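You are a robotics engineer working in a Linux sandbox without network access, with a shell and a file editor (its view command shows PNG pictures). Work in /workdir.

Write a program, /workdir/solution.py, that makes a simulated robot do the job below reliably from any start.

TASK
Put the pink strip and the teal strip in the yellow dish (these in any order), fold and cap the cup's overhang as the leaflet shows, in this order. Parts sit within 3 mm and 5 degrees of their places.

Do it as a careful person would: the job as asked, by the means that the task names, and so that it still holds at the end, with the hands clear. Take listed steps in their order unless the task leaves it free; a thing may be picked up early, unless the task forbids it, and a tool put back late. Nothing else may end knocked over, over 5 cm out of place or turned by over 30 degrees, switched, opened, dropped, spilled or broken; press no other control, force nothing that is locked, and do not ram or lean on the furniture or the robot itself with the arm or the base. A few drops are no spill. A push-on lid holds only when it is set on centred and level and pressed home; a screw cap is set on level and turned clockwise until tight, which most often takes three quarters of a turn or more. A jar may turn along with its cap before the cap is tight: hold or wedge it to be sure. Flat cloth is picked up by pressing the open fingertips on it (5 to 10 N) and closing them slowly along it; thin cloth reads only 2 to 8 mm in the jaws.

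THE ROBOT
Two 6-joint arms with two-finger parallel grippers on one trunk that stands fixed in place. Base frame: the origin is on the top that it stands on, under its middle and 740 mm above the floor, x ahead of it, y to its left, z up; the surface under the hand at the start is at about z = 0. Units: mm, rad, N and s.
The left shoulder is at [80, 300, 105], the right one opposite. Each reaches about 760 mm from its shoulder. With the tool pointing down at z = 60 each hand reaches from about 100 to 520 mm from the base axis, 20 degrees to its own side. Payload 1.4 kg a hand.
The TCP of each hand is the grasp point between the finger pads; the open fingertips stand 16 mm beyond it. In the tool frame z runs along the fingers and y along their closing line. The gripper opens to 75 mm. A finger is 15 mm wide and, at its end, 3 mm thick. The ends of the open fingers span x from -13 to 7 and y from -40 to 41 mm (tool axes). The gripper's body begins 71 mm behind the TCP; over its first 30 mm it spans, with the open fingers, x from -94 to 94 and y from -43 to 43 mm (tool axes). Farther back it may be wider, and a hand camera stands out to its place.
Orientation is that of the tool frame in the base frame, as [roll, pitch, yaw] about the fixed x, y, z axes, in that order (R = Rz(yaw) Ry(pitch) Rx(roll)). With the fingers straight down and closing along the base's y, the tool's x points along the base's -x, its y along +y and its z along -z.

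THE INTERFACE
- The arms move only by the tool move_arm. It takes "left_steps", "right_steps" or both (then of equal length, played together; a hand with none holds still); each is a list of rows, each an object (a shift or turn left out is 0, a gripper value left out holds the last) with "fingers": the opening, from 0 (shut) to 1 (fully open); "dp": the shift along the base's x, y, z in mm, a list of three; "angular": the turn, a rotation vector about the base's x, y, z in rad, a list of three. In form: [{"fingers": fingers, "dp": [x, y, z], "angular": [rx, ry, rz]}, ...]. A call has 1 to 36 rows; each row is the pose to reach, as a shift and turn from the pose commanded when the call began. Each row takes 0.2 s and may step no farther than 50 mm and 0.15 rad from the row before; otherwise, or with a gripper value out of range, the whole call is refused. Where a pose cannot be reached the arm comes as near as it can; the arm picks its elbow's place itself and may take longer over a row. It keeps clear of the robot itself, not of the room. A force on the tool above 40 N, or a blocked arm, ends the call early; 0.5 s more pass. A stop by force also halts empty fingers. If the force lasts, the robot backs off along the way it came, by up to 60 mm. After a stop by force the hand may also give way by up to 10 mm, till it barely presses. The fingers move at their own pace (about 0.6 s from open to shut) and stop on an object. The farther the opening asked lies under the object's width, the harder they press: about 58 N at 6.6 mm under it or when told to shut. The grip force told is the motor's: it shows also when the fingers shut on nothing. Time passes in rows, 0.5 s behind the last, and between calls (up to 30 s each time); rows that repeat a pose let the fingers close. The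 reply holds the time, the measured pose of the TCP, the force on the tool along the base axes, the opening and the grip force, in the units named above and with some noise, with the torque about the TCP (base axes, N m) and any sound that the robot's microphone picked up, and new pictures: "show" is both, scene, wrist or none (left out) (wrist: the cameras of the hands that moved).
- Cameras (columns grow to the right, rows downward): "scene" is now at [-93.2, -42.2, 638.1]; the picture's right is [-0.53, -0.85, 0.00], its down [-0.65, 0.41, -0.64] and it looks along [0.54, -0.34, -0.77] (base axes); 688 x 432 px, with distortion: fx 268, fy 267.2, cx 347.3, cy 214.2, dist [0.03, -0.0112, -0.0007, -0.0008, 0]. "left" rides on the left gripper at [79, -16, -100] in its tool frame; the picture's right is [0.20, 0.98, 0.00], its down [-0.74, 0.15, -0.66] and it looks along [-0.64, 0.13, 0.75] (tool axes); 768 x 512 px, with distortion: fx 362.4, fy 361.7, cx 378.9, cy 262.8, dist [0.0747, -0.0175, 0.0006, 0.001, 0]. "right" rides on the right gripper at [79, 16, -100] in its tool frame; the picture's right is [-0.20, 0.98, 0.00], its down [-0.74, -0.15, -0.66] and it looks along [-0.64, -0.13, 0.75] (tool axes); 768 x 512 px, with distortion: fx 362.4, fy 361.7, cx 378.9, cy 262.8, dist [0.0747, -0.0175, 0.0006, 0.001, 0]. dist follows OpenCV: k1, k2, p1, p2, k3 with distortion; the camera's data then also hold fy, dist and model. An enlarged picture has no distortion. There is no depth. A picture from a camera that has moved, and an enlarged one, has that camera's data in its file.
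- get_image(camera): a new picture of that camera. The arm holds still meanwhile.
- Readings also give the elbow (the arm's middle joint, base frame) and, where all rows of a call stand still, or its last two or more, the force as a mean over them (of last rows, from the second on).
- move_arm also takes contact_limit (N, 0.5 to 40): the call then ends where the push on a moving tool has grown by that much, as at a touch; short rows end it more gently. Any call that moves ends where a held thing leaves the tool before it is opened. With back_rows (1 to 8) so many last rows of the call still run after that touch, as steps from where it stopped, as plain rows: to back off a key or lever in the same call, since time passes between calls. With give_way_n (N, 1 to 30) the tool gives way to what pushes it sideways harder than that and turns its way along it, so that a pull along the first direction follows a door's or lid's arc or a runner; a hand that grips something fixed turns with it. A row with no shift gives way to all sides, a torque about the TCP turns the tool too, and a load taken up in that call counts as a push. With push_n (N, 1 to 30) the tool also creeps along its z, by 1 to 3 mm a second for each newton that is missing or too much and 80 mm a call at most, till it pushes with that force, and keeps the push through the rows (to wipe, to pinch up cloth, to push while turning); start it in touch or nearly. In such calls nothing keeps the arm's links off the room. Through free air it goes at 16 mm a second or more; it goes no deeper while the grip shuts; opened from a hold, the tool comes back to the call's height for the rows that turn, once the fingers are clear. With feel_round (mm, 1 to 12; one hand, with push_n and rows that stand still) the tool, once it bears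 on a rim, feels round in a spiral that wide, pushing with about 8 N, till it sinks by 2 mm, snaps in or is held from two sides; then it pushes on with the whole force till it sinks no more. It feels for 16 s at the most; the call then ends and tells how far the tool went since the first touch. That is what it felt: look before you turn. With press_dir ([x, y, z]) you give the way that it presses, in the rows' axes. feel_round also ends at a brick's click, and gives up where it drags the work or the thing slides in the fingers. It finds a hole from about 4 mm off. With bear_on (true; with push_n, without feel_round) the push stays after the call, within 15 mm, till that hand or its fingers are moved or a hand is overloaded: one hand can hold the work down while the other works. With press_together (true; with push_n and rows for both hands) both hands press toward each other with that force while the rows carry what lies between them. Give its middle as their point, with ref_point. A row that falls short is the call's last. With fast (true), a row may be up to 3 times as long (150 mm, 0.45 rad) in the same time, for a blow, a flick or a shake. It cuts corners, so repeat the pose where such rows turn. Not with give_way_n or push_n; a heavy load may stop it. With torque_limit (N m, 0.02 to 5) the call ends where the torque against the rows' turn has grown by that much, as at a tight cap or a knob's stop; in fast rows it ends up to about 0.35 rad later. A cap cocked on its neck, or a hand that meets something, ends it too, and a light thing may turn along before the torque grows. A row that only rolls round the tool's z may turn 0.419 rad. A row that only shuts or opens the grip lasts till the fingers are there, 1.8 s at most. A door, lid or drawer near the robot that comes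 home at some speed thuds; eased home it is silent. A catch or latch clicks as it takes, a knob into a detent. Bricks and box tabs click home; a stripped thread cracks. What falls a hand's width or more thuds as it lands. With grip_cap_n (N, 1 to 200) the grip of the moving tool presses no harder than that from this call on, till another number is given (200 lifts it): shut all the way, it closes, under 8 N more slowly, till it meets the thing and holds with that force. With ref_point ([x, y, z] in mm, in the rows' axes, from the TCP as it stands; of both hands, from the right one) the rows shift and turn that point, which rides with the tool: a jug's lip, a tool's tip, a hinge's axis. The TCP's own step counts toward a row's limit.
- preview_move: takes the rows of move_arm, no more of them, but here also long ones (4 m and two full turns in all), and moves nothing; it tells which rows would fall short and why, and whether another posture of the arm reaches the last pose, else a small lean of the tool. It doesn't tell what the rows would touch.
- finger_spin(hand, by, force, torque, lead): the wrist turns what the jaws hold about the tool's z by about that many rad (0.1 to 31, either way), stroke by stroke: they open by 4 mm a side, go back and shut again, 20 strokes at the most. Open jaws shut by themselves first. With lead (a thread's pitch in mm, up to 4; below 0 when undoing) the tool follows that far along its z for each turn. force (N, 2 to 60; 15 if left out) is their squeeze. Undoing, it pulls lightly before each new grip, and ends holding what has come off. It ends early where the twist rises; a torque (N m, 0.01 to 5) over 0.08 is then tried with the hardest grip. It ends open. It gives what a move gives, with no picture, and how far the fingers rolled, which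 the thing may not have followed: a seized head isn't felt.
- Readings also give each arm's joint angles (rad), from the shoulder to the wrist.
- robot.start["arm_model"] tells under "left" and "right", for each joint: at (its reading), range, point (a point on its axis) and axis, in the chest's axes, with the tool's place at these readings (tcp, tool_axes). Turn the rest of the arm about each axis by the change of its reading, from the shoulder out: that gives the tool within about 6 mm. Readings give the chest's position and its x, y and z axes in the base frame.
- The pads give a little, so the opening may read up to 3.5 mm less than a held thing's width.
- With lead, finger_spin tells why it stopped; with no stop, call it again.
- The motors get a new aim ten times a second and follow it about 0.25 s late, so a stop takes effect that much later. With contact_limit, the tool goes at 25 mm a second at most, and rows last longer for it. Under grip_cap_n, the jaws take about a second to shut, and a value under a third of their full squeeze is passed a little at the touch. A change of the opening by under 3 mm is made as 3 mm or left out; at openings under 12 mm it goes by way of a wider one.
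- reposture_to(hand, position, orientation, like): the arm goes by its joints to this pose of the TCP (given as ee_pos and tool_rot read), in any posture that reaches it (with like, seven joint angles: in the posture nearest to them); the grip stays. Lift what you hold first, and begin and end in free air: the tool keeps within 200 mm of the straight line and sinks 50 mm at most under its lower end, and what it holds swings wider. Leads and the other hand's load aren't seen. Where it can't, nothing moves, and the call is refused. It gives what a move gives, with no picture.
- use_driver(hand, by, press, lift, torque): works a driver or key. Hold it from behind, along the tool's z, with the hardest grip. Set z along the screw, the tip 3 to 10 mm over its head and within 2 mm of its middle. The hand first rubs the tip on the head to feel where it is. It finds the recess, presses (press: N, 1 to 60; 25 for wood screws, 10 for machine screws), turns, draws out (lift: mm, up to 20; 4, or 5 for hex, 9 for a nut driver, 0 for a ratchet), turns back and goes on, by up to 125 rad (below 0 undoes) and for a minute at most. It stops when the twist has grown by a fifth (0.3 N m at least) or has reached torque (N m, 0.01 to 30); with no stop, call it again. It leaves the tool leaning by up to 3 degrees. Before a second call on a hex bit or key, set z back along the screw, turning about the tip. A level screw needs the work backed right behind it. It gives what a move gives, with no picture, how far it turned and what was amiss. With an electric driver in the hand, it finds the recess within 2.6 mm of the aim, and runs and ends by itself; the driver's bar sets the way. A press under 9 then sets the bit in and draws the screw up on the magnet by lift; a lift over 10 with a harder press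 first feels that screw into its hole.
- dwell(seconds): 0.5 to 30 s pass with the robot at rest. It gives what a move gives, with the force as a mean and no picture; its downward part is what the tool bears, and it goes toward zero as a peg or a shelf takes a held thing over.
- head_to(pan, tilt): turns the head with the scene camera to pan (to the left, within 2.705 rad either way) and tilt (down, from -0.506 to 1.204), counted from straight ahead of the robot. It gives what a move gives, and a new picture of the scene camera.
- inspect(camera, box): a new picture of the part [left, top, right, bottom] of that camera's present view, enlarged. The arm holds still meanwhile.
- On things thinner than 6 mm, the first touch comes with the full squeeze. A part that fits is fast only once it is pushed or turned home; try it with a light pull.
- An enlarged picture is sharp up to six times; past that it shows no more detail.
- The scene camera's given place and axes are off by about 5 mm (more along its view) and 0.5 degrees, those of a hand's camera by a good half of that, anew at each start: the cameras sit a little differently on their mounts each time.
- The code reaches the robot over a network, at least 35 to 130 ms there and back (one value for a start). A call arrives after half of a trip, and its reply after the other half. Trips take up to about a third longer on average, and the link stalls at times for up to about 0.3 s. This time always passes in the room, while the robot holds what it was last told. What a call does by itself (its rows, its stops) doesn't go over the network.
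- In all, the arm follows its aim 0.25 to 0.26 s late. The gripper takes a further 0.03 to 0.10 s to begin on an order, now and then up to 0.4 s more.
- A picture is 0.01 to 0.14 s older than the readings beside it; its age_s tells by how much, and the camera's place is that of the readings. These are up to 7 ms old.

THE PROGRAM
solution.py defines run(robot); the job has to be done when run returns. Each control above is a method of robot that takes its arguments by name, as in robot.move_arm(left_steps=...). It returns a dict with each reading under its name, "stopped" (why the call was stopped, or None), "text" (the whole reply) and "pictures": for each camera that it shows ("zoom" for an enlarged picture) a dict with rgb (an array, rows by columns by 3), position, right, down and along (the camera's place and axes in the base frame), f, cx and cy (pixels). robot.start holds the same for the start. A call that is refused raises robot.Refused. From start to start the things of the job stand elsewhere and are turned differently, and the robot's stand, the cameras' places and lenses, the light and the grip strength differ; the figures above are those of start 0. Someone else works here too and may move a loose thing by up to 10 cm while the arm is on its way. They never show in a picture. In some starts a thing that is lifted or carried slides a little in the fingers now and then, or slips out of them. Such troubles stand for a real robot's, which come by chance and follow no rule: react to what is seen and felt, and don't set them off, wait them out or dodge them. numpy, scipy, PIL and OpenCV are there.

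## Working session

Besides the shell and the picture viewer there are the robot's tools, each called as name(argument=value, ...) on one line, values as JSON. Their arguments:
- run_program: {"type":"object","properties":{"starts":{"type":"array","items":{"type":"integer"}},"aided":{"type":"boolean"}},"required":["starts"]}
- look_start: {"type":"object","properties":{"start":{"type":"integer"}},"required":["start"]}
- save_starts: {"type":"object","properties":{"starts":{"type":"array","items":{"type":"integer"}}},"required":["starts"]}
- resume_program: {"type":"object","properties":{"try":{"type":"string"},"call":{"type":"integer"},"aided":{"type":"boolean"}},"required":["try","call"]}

Start 0 reads:
time_s: 0.0
left_ee_pos: [399.3, 297.7, 108.7]
left_tool_rot: [-3.133, 0.005, -3.14]
left_contact_force: [-0.1, -0.2, 0.3]
left_wrist_torque: [-0.01, 0.0, -0.04]
left_gripper_width: 75.0
left_gripper_force: 0.1
left_joint angles: [0.002, 0.429, 0.0, 1.365, 1.342, 1.562, 0.003]
left_elbow: [190.1, 300.0, 344.9]
right_ee_pos: [399.0, -297.9, 130.6]
right_tool_rot: [3.138, 0.003, 3.138]
right_contact_force: [-1.4, -0.5, 0.5]
right_wrist_torque: [-0.01, 0.0, 0.04]
right_gripper_width: 75.0
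right_gripper_force: 0.0
right_joint angles: [0.003, 0.435, 0.0, 1.271, 1.433, 1.567, 0.007]
right_elbow: [190.8, -299.0, 345.0]
chest position: [-0.0, 0.1, 105.0]
chest axes: [[1.0, 0.0, 0.0], [0.0, 1.0, 0.0], [0.0, 0.0, 1.0]]
head pan, tilt: [-0.564, 0.878]
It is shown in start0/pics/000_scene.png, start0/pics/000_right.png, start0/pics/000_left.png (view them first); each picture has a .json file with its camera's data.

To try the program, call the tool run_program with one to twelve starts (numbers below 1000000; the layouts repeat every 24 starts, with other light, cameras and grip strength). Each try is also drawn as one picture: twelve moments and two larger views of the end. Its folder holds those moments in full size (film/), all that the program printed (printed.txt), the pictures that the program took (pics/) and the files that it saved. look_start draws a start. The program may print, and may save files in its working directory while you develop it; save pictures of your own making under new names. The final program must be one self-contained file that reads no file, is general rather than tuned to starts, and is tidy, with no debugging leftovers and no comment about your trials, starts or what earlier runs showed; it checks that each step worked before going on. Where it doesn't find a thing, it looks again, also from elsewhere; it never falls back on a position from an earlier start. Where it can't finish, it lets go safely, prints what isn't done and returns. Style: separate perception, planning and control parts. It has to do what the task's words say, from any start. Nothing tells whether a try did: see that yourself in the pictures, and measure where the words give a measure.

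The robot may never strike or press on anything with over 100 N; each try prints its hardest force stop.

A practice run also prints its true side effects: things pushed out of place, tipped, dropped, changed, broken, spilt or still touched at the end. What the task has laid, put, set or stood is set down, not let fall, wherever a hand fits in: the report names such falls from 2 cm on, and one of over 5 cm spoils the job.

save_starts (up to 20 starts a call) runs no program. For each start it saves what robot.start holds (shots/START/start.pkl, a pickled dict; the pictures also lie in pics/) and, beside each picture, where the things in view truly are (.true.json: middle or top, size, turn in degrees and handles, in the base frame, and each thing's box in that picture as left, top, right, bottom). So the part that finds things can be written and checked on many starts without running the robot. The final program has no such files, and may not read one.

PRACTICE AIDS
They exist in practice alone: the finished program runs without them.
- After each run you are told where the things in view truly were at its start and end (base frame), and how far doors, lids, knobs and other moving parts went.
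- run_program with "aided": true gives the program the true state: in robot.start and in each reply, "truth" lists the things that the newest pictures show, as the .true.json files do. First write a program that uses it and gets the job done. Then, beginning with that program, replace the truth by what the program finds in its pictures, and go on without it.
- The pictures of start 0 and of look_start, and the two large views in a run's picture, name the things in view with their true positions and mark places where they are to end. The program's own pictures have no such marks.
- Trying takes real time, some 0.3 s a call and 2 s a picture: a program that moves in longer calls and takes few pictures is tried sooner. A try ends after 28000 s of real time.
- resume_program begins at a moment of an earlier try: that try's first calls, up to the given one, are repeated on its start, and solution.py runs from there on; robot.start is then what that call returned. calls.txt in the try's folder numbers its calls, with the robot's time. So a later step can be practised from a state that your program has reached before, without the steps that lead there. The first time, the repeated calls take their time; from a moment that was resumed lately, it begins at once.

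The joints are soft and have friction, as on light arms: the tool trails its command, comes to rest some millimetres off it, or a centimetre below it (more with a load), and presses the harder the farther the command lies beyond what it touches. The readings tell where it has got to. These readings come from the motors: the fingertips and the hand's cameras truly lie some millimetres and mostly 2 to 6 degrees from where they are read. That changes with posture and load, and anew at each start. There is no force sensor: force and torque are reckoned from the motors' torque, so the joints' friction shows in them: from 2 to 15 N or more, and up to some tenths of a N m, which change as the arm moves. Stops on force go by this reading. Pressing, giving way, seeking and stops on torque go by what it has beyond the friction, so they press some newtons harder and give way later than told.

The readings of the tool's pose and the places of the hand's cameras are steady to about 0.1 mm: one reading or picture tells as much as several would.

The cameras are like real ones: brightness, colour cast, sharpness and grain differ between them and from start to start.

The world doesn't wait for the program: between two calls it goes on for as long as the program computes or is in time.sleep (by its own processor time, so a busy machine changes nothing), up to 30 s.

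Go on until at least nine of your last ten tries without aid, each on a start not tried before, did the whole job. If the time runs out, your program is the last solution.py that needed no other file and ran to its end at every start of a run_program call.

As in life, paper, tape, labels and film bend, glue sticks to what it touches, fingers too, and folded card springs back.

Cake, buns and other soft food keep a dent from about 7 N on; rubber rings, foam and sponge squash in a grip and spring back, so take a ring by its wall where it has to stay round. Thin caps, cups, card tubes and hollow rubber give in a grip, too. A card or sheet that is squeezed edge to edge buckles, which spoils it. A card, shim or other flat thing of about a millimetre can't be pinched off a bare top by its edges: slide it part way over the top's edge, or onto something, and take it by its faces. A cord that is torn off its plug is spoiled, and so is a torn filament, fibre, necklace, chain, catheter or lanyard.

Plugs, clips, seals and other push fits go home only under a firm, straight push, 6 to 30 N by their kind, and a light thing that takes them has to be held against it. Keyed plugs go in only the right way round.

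```bash
cd /workdir; ls -laR . | head -50; nproc; free -g; python3 -c "import cv2, numpy, scipy; print(cv2.__version__, numpy.__version__, scipy.__version__)"
```

```text
.:
total 16
drwxr-xr-x  4 agent agent 4096 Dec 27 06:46 .
drwxr-xr-x 22 root  root  4096 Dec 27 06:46 ..
drwxr-xr-x  2 agent agent 4096 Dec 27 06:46 pics
drwxr-xr-x  3 agent agent 4096 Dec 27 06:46 start0

./pics:
total 8
drwxr-xr-x 2 agent agent 4096 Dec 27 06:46 .
drwxr-xr-x 4 agent agent 4096 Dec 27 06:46 ..

./start0:
total 12
drwxr-xr-x 3 agent agent 4096 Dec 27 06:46 .
drwxr-xr-x 4 agent agent 4096 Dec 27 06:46 ..
drwxr-xr-x 2 agent agent 4096 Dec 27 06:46 pics

./start0/pics:
total 1260
drwxr-xr-x 2 agent agent   4096 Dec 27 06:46 .
drwxr-xr-x 3 agent agent   4096 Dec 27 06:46 ..
-rw-r--r-- 1 agent agent    272 Jan  1  1970 000_left.json
-rw-r--r-- 1 agent agent 354229 Jan  1  1970 000_left.png
-rw-r--r-- 1 agent agent    272 Jan  1  1970 000_right.json
-rw-r--r-- 1 agent agent 472692 Jan  1  1970 000_right.png
-rw-r--r-- 1 agent agent    271 Jan  1  1970 000_scene.json
-rw-r--r-- 1 agent agent 434383 Jan  1  1970 000_scene.png
2
               total        used        free      shared  buff/cache   available
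Mem:               3           0           3           0           0           3
Swap:              0           0           0
4.12.0 2.3.5 1.16.1
```

View /workdir/start0/pics/000_scene.png

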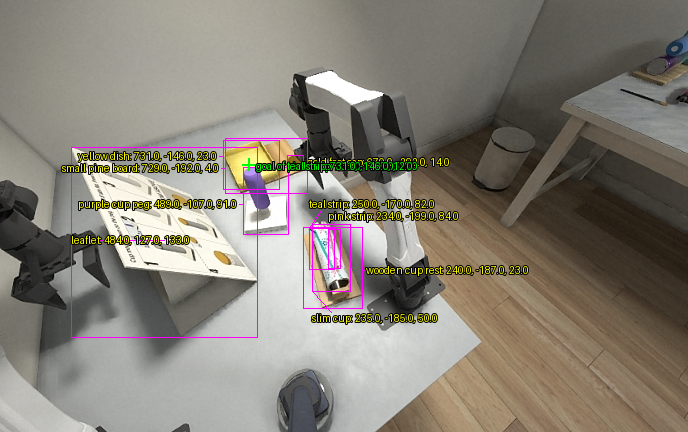

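View /workdir/start0/pics/000_right.png

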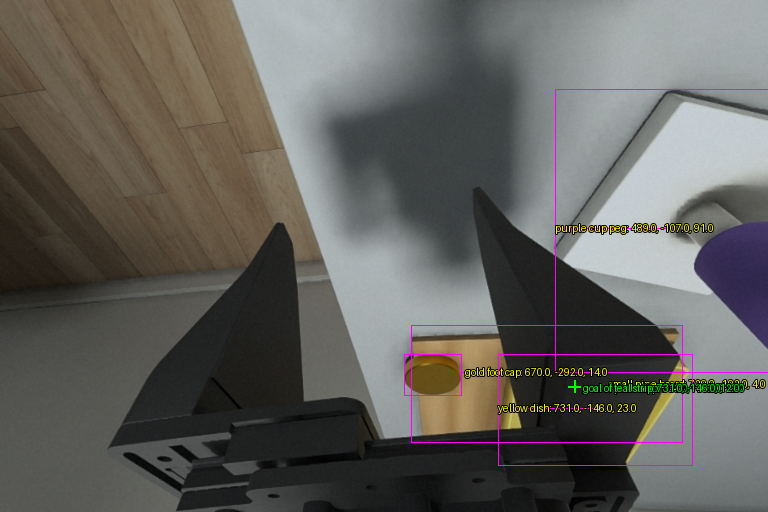

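View /workdir/start0/pics/000_left.png

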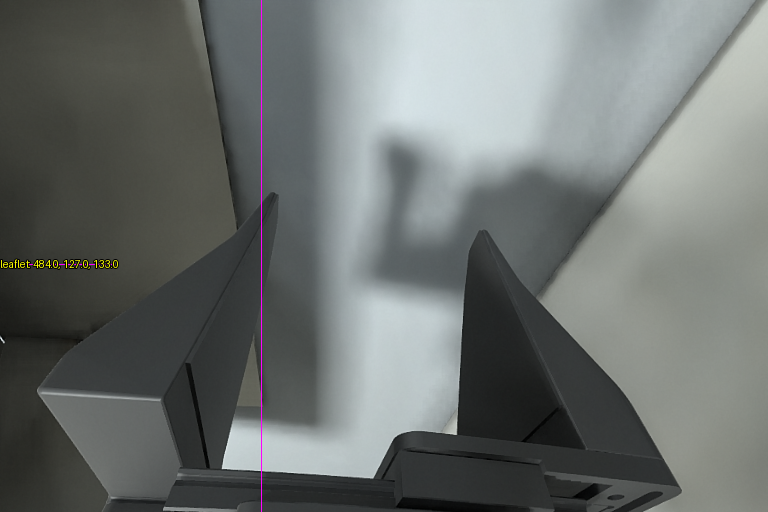

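save_starts(starts=[0,1,2,3,4,5,6,7,8,9,10,11])

```text
shots/0: start.pkl, pics/000_scene.true.json, pics/000_right.true.json, pics/000_left.true.json
shots/1: start.pkl, pics/000_scene.true.json, pics/000_right.true.json, pics/000_left.true.json
shots/2: start.pkl, pics/000_scene.true.json, pics/000_right.true.json, pics/000_left.true.json
shots/3: start.pkl, pics/000_scene.true.json, pics/000_right.true.json, pics/000_left.true.json
shots/4: start.pkl, pics/000_scene.true.json, pics/000_right.true.json, pics/000_left.true.json
shots/5: start.pkl, pics/000_scene.true.json, pics/000_right.true.json, pics/000_left.true.json
shots/6: start.pkl, pics/000_scene.true.json, pics/000_right.true.json, pics/000_left.true.json
shots/7: start.pkl, pics/000_scene.true.json, pics/000_right.true.json, pics/000_left.true.json
shots/8: start.pkl, pics/000_scene.true.json, pics/000_right.true.json, pics/000_left.true.json
shots/9: start.pkl, pics/000_scene.true.json, pics/000_right.true.json, pics/000_left.true.json
shots/10: start.pkl, pics/000_scene.true.json, pics/000_right.true.json, pics/000_left.true.json
shots/11: start.pkl, pics/000_scene.true.json, pics/000_right.true.json, pics/000_left.true.json
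```

```bash
cd /workdir; cat start0/pics/*.json; ls -R shots | head -40
```

```text
{"position": [319.8, 282.1, 207.9], "right": [-0.2061, 0.9784, -0.0083], "down": [0.7349, 0.1603, 0.659], "along": [0.6461, 0.1298, -0.7522], "f": 362.4, "cx": 378.9, "cy": 262.8, "fy": 361.7, "dist": [0.0747, -0.0175, 0.0006, 0.001, 0], "model": "radial", "age_s": 0.052}{"position": [319.2, -281.4, 230.9], "right": [0.2048, 0.9787, 0.0046], "down": [0.7362, -0.1571, 0.6582], "along": [0.645, -0.1315, -0.7528], "f": 362.4, "cx": 378.9, "cy": 262.8, "fy": 361.7, "dist": [0.0747, -0.0175, 0.0006, 0.001, 0], "model": "radial", "age_s": 0.03}{"position": [-93.2, -42.2, 638.1], "right": [-0.5342, -0.8453, 0.0], "down": [-0.65, 0.4108, -0.6393], "along": [0.5404, -0.3415, -0.769], "f": 268.0, "cx": 347.3, "cy": 214.2, "fy": 267.2, "dist": [0.03, -0.0112, -0.0007, -0.0008, 0], "model": "radial", "age_s": 0.032}shots:
0
1
10
11
2
3
4
5
6
7
8
9

shots/0:
pics
start.pkl

shots/0/pics:
000_left.json
000_left.png
000_left.true.json
000_right.json
000_right.png
000_right.true.json
000_scene.json
000_scene.png
000_scene.true.json

shots/1:
pics
start.pkl

shots/1/pics:
000_left.json
000_left.png
000_left.true.json
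000_right.json
000_right.png
000_right.true.json
```

```bash
cd /workdir; cat shots/0/pics/000_scene.true.json; echo; python3 -c "
import pickle
d=pickle.load(open('shots/0/start.pkl','rb'))
for k,v in d.items():
    if k=='pictures':
        for kk,vv in v.items(): print(kk,{a:(b if a!='rgb' else b.shape) for a,b in vv.items()})
    else: print(k,':',v)
"
```

```text
{"time_s": 0.0, "things": [{"name": "pink strip", "centre": [234.0, -199.0, 84.0], "size": [128.0, 11.0, 22.0], "yaw": -21.0, "tilt": 25, "foot_top_z": [68.0, 100.0], "box": [328, 229, 340, 268]}, {"name": "dish", "top": [731.0, -146.0, 12.0], "size": [194.0, 134.0], "yaw": -2.0}, {"name": "teal strip", "centre": [250.0, -170.0, 82.0], "size": [128.0, 11.0, 22.0], "yaw": 173.0, "tilt": 26, "foot_top_z": [66.0, 97.0], "box": [309, 228, 334, 269]}, {"name": "purple cup peg", "centre": [489.0, -107.0, 91.0], "size": [120.0, 120.0, 181.0], "yaw": 68.0, "tilt": 0, "foot_top_z": [0.0, 181.0], "box": [243, 167, 288, 234]}, {"name": "slim cup", "centre": [235.0, -185.0, 50.0], "size": [54.0, 54.0, 165.0], "yaw": -104.0, "tilt": 90, "foot_top_z": [23.0, 77.0], "box": [312, 224, 350, 291]}, {"name": "gold foot cap", "centre": [670.0, -292.0, 14.0], "size": [60.0, 60.0, 12.0], "yaw": 56.0, "tilt": 0, "foot_top_z": [8.0, 20.0], "box": [287, 155, 303, 168]}, {"name": "leaflet", "centre": [484.0, 127.0, 133.0], "size": [420.0, 193.0, 265.0], "yaw": 11.0, "tilt": 0, "foot_top_z": [0.0, 265.0], "box": [71, 147, 257, 337]}, {"name": "wooden cup rest", "centre": [240.0, -187.0, 23.0], "size": [220.0, 100.0, 45.0], "yaw": -14.0, "tilt": 0, "foot_top_z": [0.0, 45.0], "box": [303, 227, 362, 308]}, {"name": "small pine board", "centre": [729.0, -192.0, 4.0], "size": [210.0, 240.0, 8.0], "yaw": -2.0, "tilt": 0, "foot_top_z": [0.0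, 8.0], "box": [225, 138, 307, 193]}, {"name": "yellow dish", "centre": [731.0, -146.0, 23.0], "size": [200.0, 140.0, 30.0], "yaw": -2.0, "tilt": 0, "foot_top_z": [8.0, 38.0], "box": [223, 140, 279, 189]}]}
stopped : None
text : time_s: 0.0
left_ee_pos: [399.3, 297.7, 108.7]
left_tool_rot: [-3.133, 0.005, -3.14]
left_contact_force: [-0.1, -0.2, 0.3]
left_wrist_torque: [-0.01, 0.0, -0.04]
left_gripper_width: 75.0
left_gripper_force: 0.1
left_joint angles: [0.002, 0.429, 0.0, 1.365, 1.342, 1.562, 0.003]
left_elbow: [190.1, 300.0, 344.9]
right_ee_pos: [399.0, -297.9, 130.6]
right_tool_rot: [3.138, 0.003, 3.138]
right_contact_force: [-1.4, -0.5, 0.5]
right_wrist_torque: [-0.01, 0.0, 0.04]
right_gripper_width: 75.0
right_gripper_force: 0.0
right_joint angles: [0.003, 0.435, 0.0, 1.271, 1.433, 1.567, 0.007]
right_elbow: [190.8, -299.0, 345.0]
chest position: [-0.0, 0.1, 105.0]
chest axes: [[1.0, 0.0, 0.0], [0.0, 1.0, 0.0], [0.0, 0.0, 1.0]]
head pan, tilt: [-0.564, 0.878]
time_s : 0.0
left_ee_pos : [399.3, 297.7, 108.7]
left_tool_rot : [-3.133, 0.005, -3.14]
left_contact_force : [-0.1, -0.2, 0.3]
left_wrist_torque : [-0.01, 0.0, -0.04]
left_gripper_width : 75.0
left_gripper_force : 0.1
left_joint angles : [0.002, 0.429, 0.0, 1.365, 1.342, 1.562, 0.003]
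left_elbow : [190.1, 300.0, 344.9]
right_ee_pos : [399.0, -297.9, 130.6]
right_tool_rot : [3.138, 0.003, 3.138]
right_contact_force : [-1.4, -0.5, 0.5]
right_wrist_torque : [-0.01, 0.0, 0.04]
right_gripper_width : 75.0
right_gripper_force : 0.0
right_joint angles : [0.003, 0.435, 0.0, 1.271, 1.433, 1.567, 0.007]
right_elbow : [190.8, -299.0, 345.0]
chest position : [-0.0, 0.1, 105.0]
chest axes : [[1.0, 0.0, 0.0], [0.0, 1.0, 0.0], [0.0, 0.0, 1.0]]
head pan, tilt : [-0.564, 0.878]
scene {'position': array([-93.2, -42.2, 638.1]), 'right': array([-0.5342, -0.8453,  0.    ]), 'down': array([-0.65  ,  0.4108, -0.6393]), 'along': array([ 0.5404, -0.3415, -0.769 ]), 'f': 268.0, 'cx': 347.3, 'cy': 214.2, 'fy': 267.2, 'dist': array([ 0.03  , -0.0112, -0.0007, -0.0008,  0.    ]), 'model': 'radial', 'age_s': 0.032, 'rgb': (432, 688, 3)}
right {'position': array([ 319.2, -281.4,  230.9]), 'right': array([0.2048, 0.9787, 0.0046]), 'down': array([ 0.7362, -0.1571,  0.6582]), 'along': array([ 0.645 , -0.1315, -0.7528]), 'f': 362.4, 'cx': 378.9, 'cy': 262.8, 'fy': 361.7, 'dist': array([ 0.0747, -0.0175,  0.0006,  0.001 ,  0.    ]), 'model': 'radial', 'age_s': 0.03, 'rgb': (512, 768, 3)}
left {'position': array([319.8, 282.1, 207.9]), 'right': array([-0.2061,  0.9784, -0.0083]), 'down': array([0.7349, 0.1603, 0.659 ]), 'along': array([ 0.6461,  0.1298, -0.7522]), 'f': 362.4, 'cx': 378.9, 'cy': 262.8, 'fy': 361.7, 'dist': array([ 0.0747, -0.0175,  0.0006,  0.001 ,  0.    ]), 'model': 'radial', 'age_s': 0.052, 'rgb': (512, 768, 3)}
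arm_model : {'left': {'at': [0.00209, 0.42953, 0.0, 1.3652, 1.34163, 1.56259, 0.00436], 'range': [[-2.58309, 3.01942], [-1.53589, 2.05949], [0.0, 0.0], [0.03491, 3.05433], [-1.53589, 1.53589], [0.03491, 3.10669], [-2.05949, 2.05949]], 'point': [[60.0, 300.0, -40.9], [80.0, 299.9, 0.0], [80.0, 299.9, 0.0], [189.9, 299.7, 240.1], [442.1, 299.2, 244.2], [482.0, 299.1, 170.4], [442.7, 298.9, 134.9]], 'axis': [[0.0, 0.0, -1.0], [0.0022, 1.0, 0.0], [0.0, 0.0, 0.0], [0.0022, 1.0, 0.0], [0.0022, 1.0, 0.0], [1.0, -0.0022, 0.0053], [-0.0053, 0.0081, 1.0]], 'slides': [False, False, False, False, False, False, False], 'tcp': [399.4, 297.7, 3.6], 'tool_axes': [[-1.0, -0.0021, -0.0053], [-0.0021, 1.0, -0.0082], [0.0053, -0.0081, -1.0]]}, 'right': {'at': [0.00367, 0.43406, 0.0, 1.27077, 1.43326, 1.56748, 0.00681], 'range': [[-2.58309, 3.01942], [-1.53589, 2.05949], [0.0, 0.0], [0.03491, 3.05433], [-1.53589, 1.53589], [0.03491, 3.10669], [-2.05949, 2.05949]], 'point': [[60.0, -300.0, -40.9], [80.0, -299.9, 0.0], [80.0, -299.9, 0.0], [191.0, -299.5, 239.6], [441.8, -298.6, 266.3], [481.6, -298.4, 192.4], [442.2, -298.5, 157.0]], 'axis': [[0.0, 0.0, 1.0], [-0.0037, 1.0, 0.0], [0.0, 0.0, 0.0], [-0.0037, 1.0, 0.0], [-0.0037, 1.0, 0.0], [-1.0, -0.0037, -0.0035], [0.0035, 0.0034, -1.0]], 'slides': [False, False, False, False, False, False, False], 'tcp': [398.7, -297.9, 25.8], 'tool_axes': [[-1.0, 0.0032, -0.0035], [0.0032, 1.0, 0.0034], [0.0035, 0.0034, -1.0]]}}
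```

save_starts(starts=[12,13,14,15,16,17,18,19,20,21,22,23])

```text
shots/12: start.pkl, pics/000_scene.true.json, pics/000_right.true.json, pics/000_left.true.json
shots/13: start.pkl, pics/000_scene.true.json, pics/000_right.true.json, pics/000_left.true.json
shots/14: start.pkl, pics/000_scene.true.json, pics/000_right.true.json, pics/000_left.true.json
shots/15: start.pkl, pics/000_scene.true.json, pics/000_right.true.json, pics/000_left.true.json
shots/16: start.pkl, pics/000_scene.true.json, pics/000_right.true.json, pics/000_left.true.json
shots/17: start.pkl, pics/000_scene.true.json, pics/000_right.true.json, pics/000_left.true.json
shots/18: start.pkl, pics/000_scene.true.json, pics/000_right.true.json, pics/000_left.true.json
shots/19: start.pkl, pics/000_scene.true.json, pics/000_right.true.json, pics/000_left.true.json
shots/20: start.pkl, pics/000_scene.true.json, pics/000_right.true.json, pics/000_left.true.json
shots/21: start.pkl, pics/000_scene.true.json, pics/000_right.true.json, pics/000_left.true.json
shots/22: start.pkl, pics/000_scene.true.json, pics/000_right.true.json, pics/000_left.true.json
shots/23: start.pkl, pics/000_scene.true.json, pics/000_right.true.json, pics/000_left.true.json
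```

```bash
cd /workdir; mkdir -p dev view; python3 -c "
import json,pickle
for s in range(24):
    t=json.load(open(f'shots/{s}/pics/000_scene.true.json'))
    d=pickle.load(open(f'shots/{s}/start.pkl','rb'))
    print('---',s,d['left_ee_pos'],d['right_ee_pos'],d['text'].splitlines()[-1], d['pictures']['scene']['position'])
    for th in sorted(t['things'],key=lambda a:a['name']):
        if th['name']=='dish': continue
        print('  ',th['name'],th.get('centre'),th['size'],th['yaw'],th.get('tilt'))
"
python3 -c "
from PIL import Image
for k in range(4):
    W=Image.new('RGB',(688*2,432*3))
    for i in range(6):
        W.paste(Image.open(f'/workdir/shots/{k*6+i}/pics/000_scene.png'),((i%2)*688,(i//2)*432))
    W.save(f'/workdir/view/sheet{k}.png')
"
```

```text
--- 0 [399.3, 297.7, 108.7] [399.0, -297.9, 130.6] head pan, tilt: [-0.564, 0.878] [-93.2 -42.2 638.1]
   gold foot cap [670.0, -292.0, 14.0] [60.0, 60.0, 12.0] 56.0 0
   leaflet [484.0, 127.0, 133.0] [420.0, 193.0, 265.0] 11.0 0
   pink strip [234.0, -199.0, 84.0] [128.0, 11.0, 22.0] -21.0 25
   purple cup peg [489.0, -107.0, 91.0] [120.0, 120.0, 181.0] 68.0 0
   slim cup [235.0, -185.0, 50.0] [54.0, 54.0, 165.0] -104.0 90
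   small pine board [729.0, -192.0, 4.0] [210.0, 240.0, 8.0] -2.0 0
   teal strip [250.0, -170.0, 82.0] [128.0, 11.0, 22.0] 173.0 26
   wooden cup rest [240.0, -187.0, 23.0] [220.0, 100.0, 45.0] -14.0 0
   yellow dish [731.0, -146.0, 23.0] [200.0, 140.0, 30.0] -2.0 0
--- 1 [398.5, 297.6, 131.1] [398.1, -297.9, 130.8] chest axes: [[1.0, 0.0, 0.0], [0.0, 1.0, 0.0], [0.0, 0.0, 1.0]] [ 930.4 -255.7  924. ]Traceback (most recent call last):
  File "<string>", line 9, in <module>
    print('  ',th['name'],th.get('centre'),th['size'],th['yaw'],th.get('tilt'))
                                           ~~^^^^^^^^
KeyError: 'size'
```

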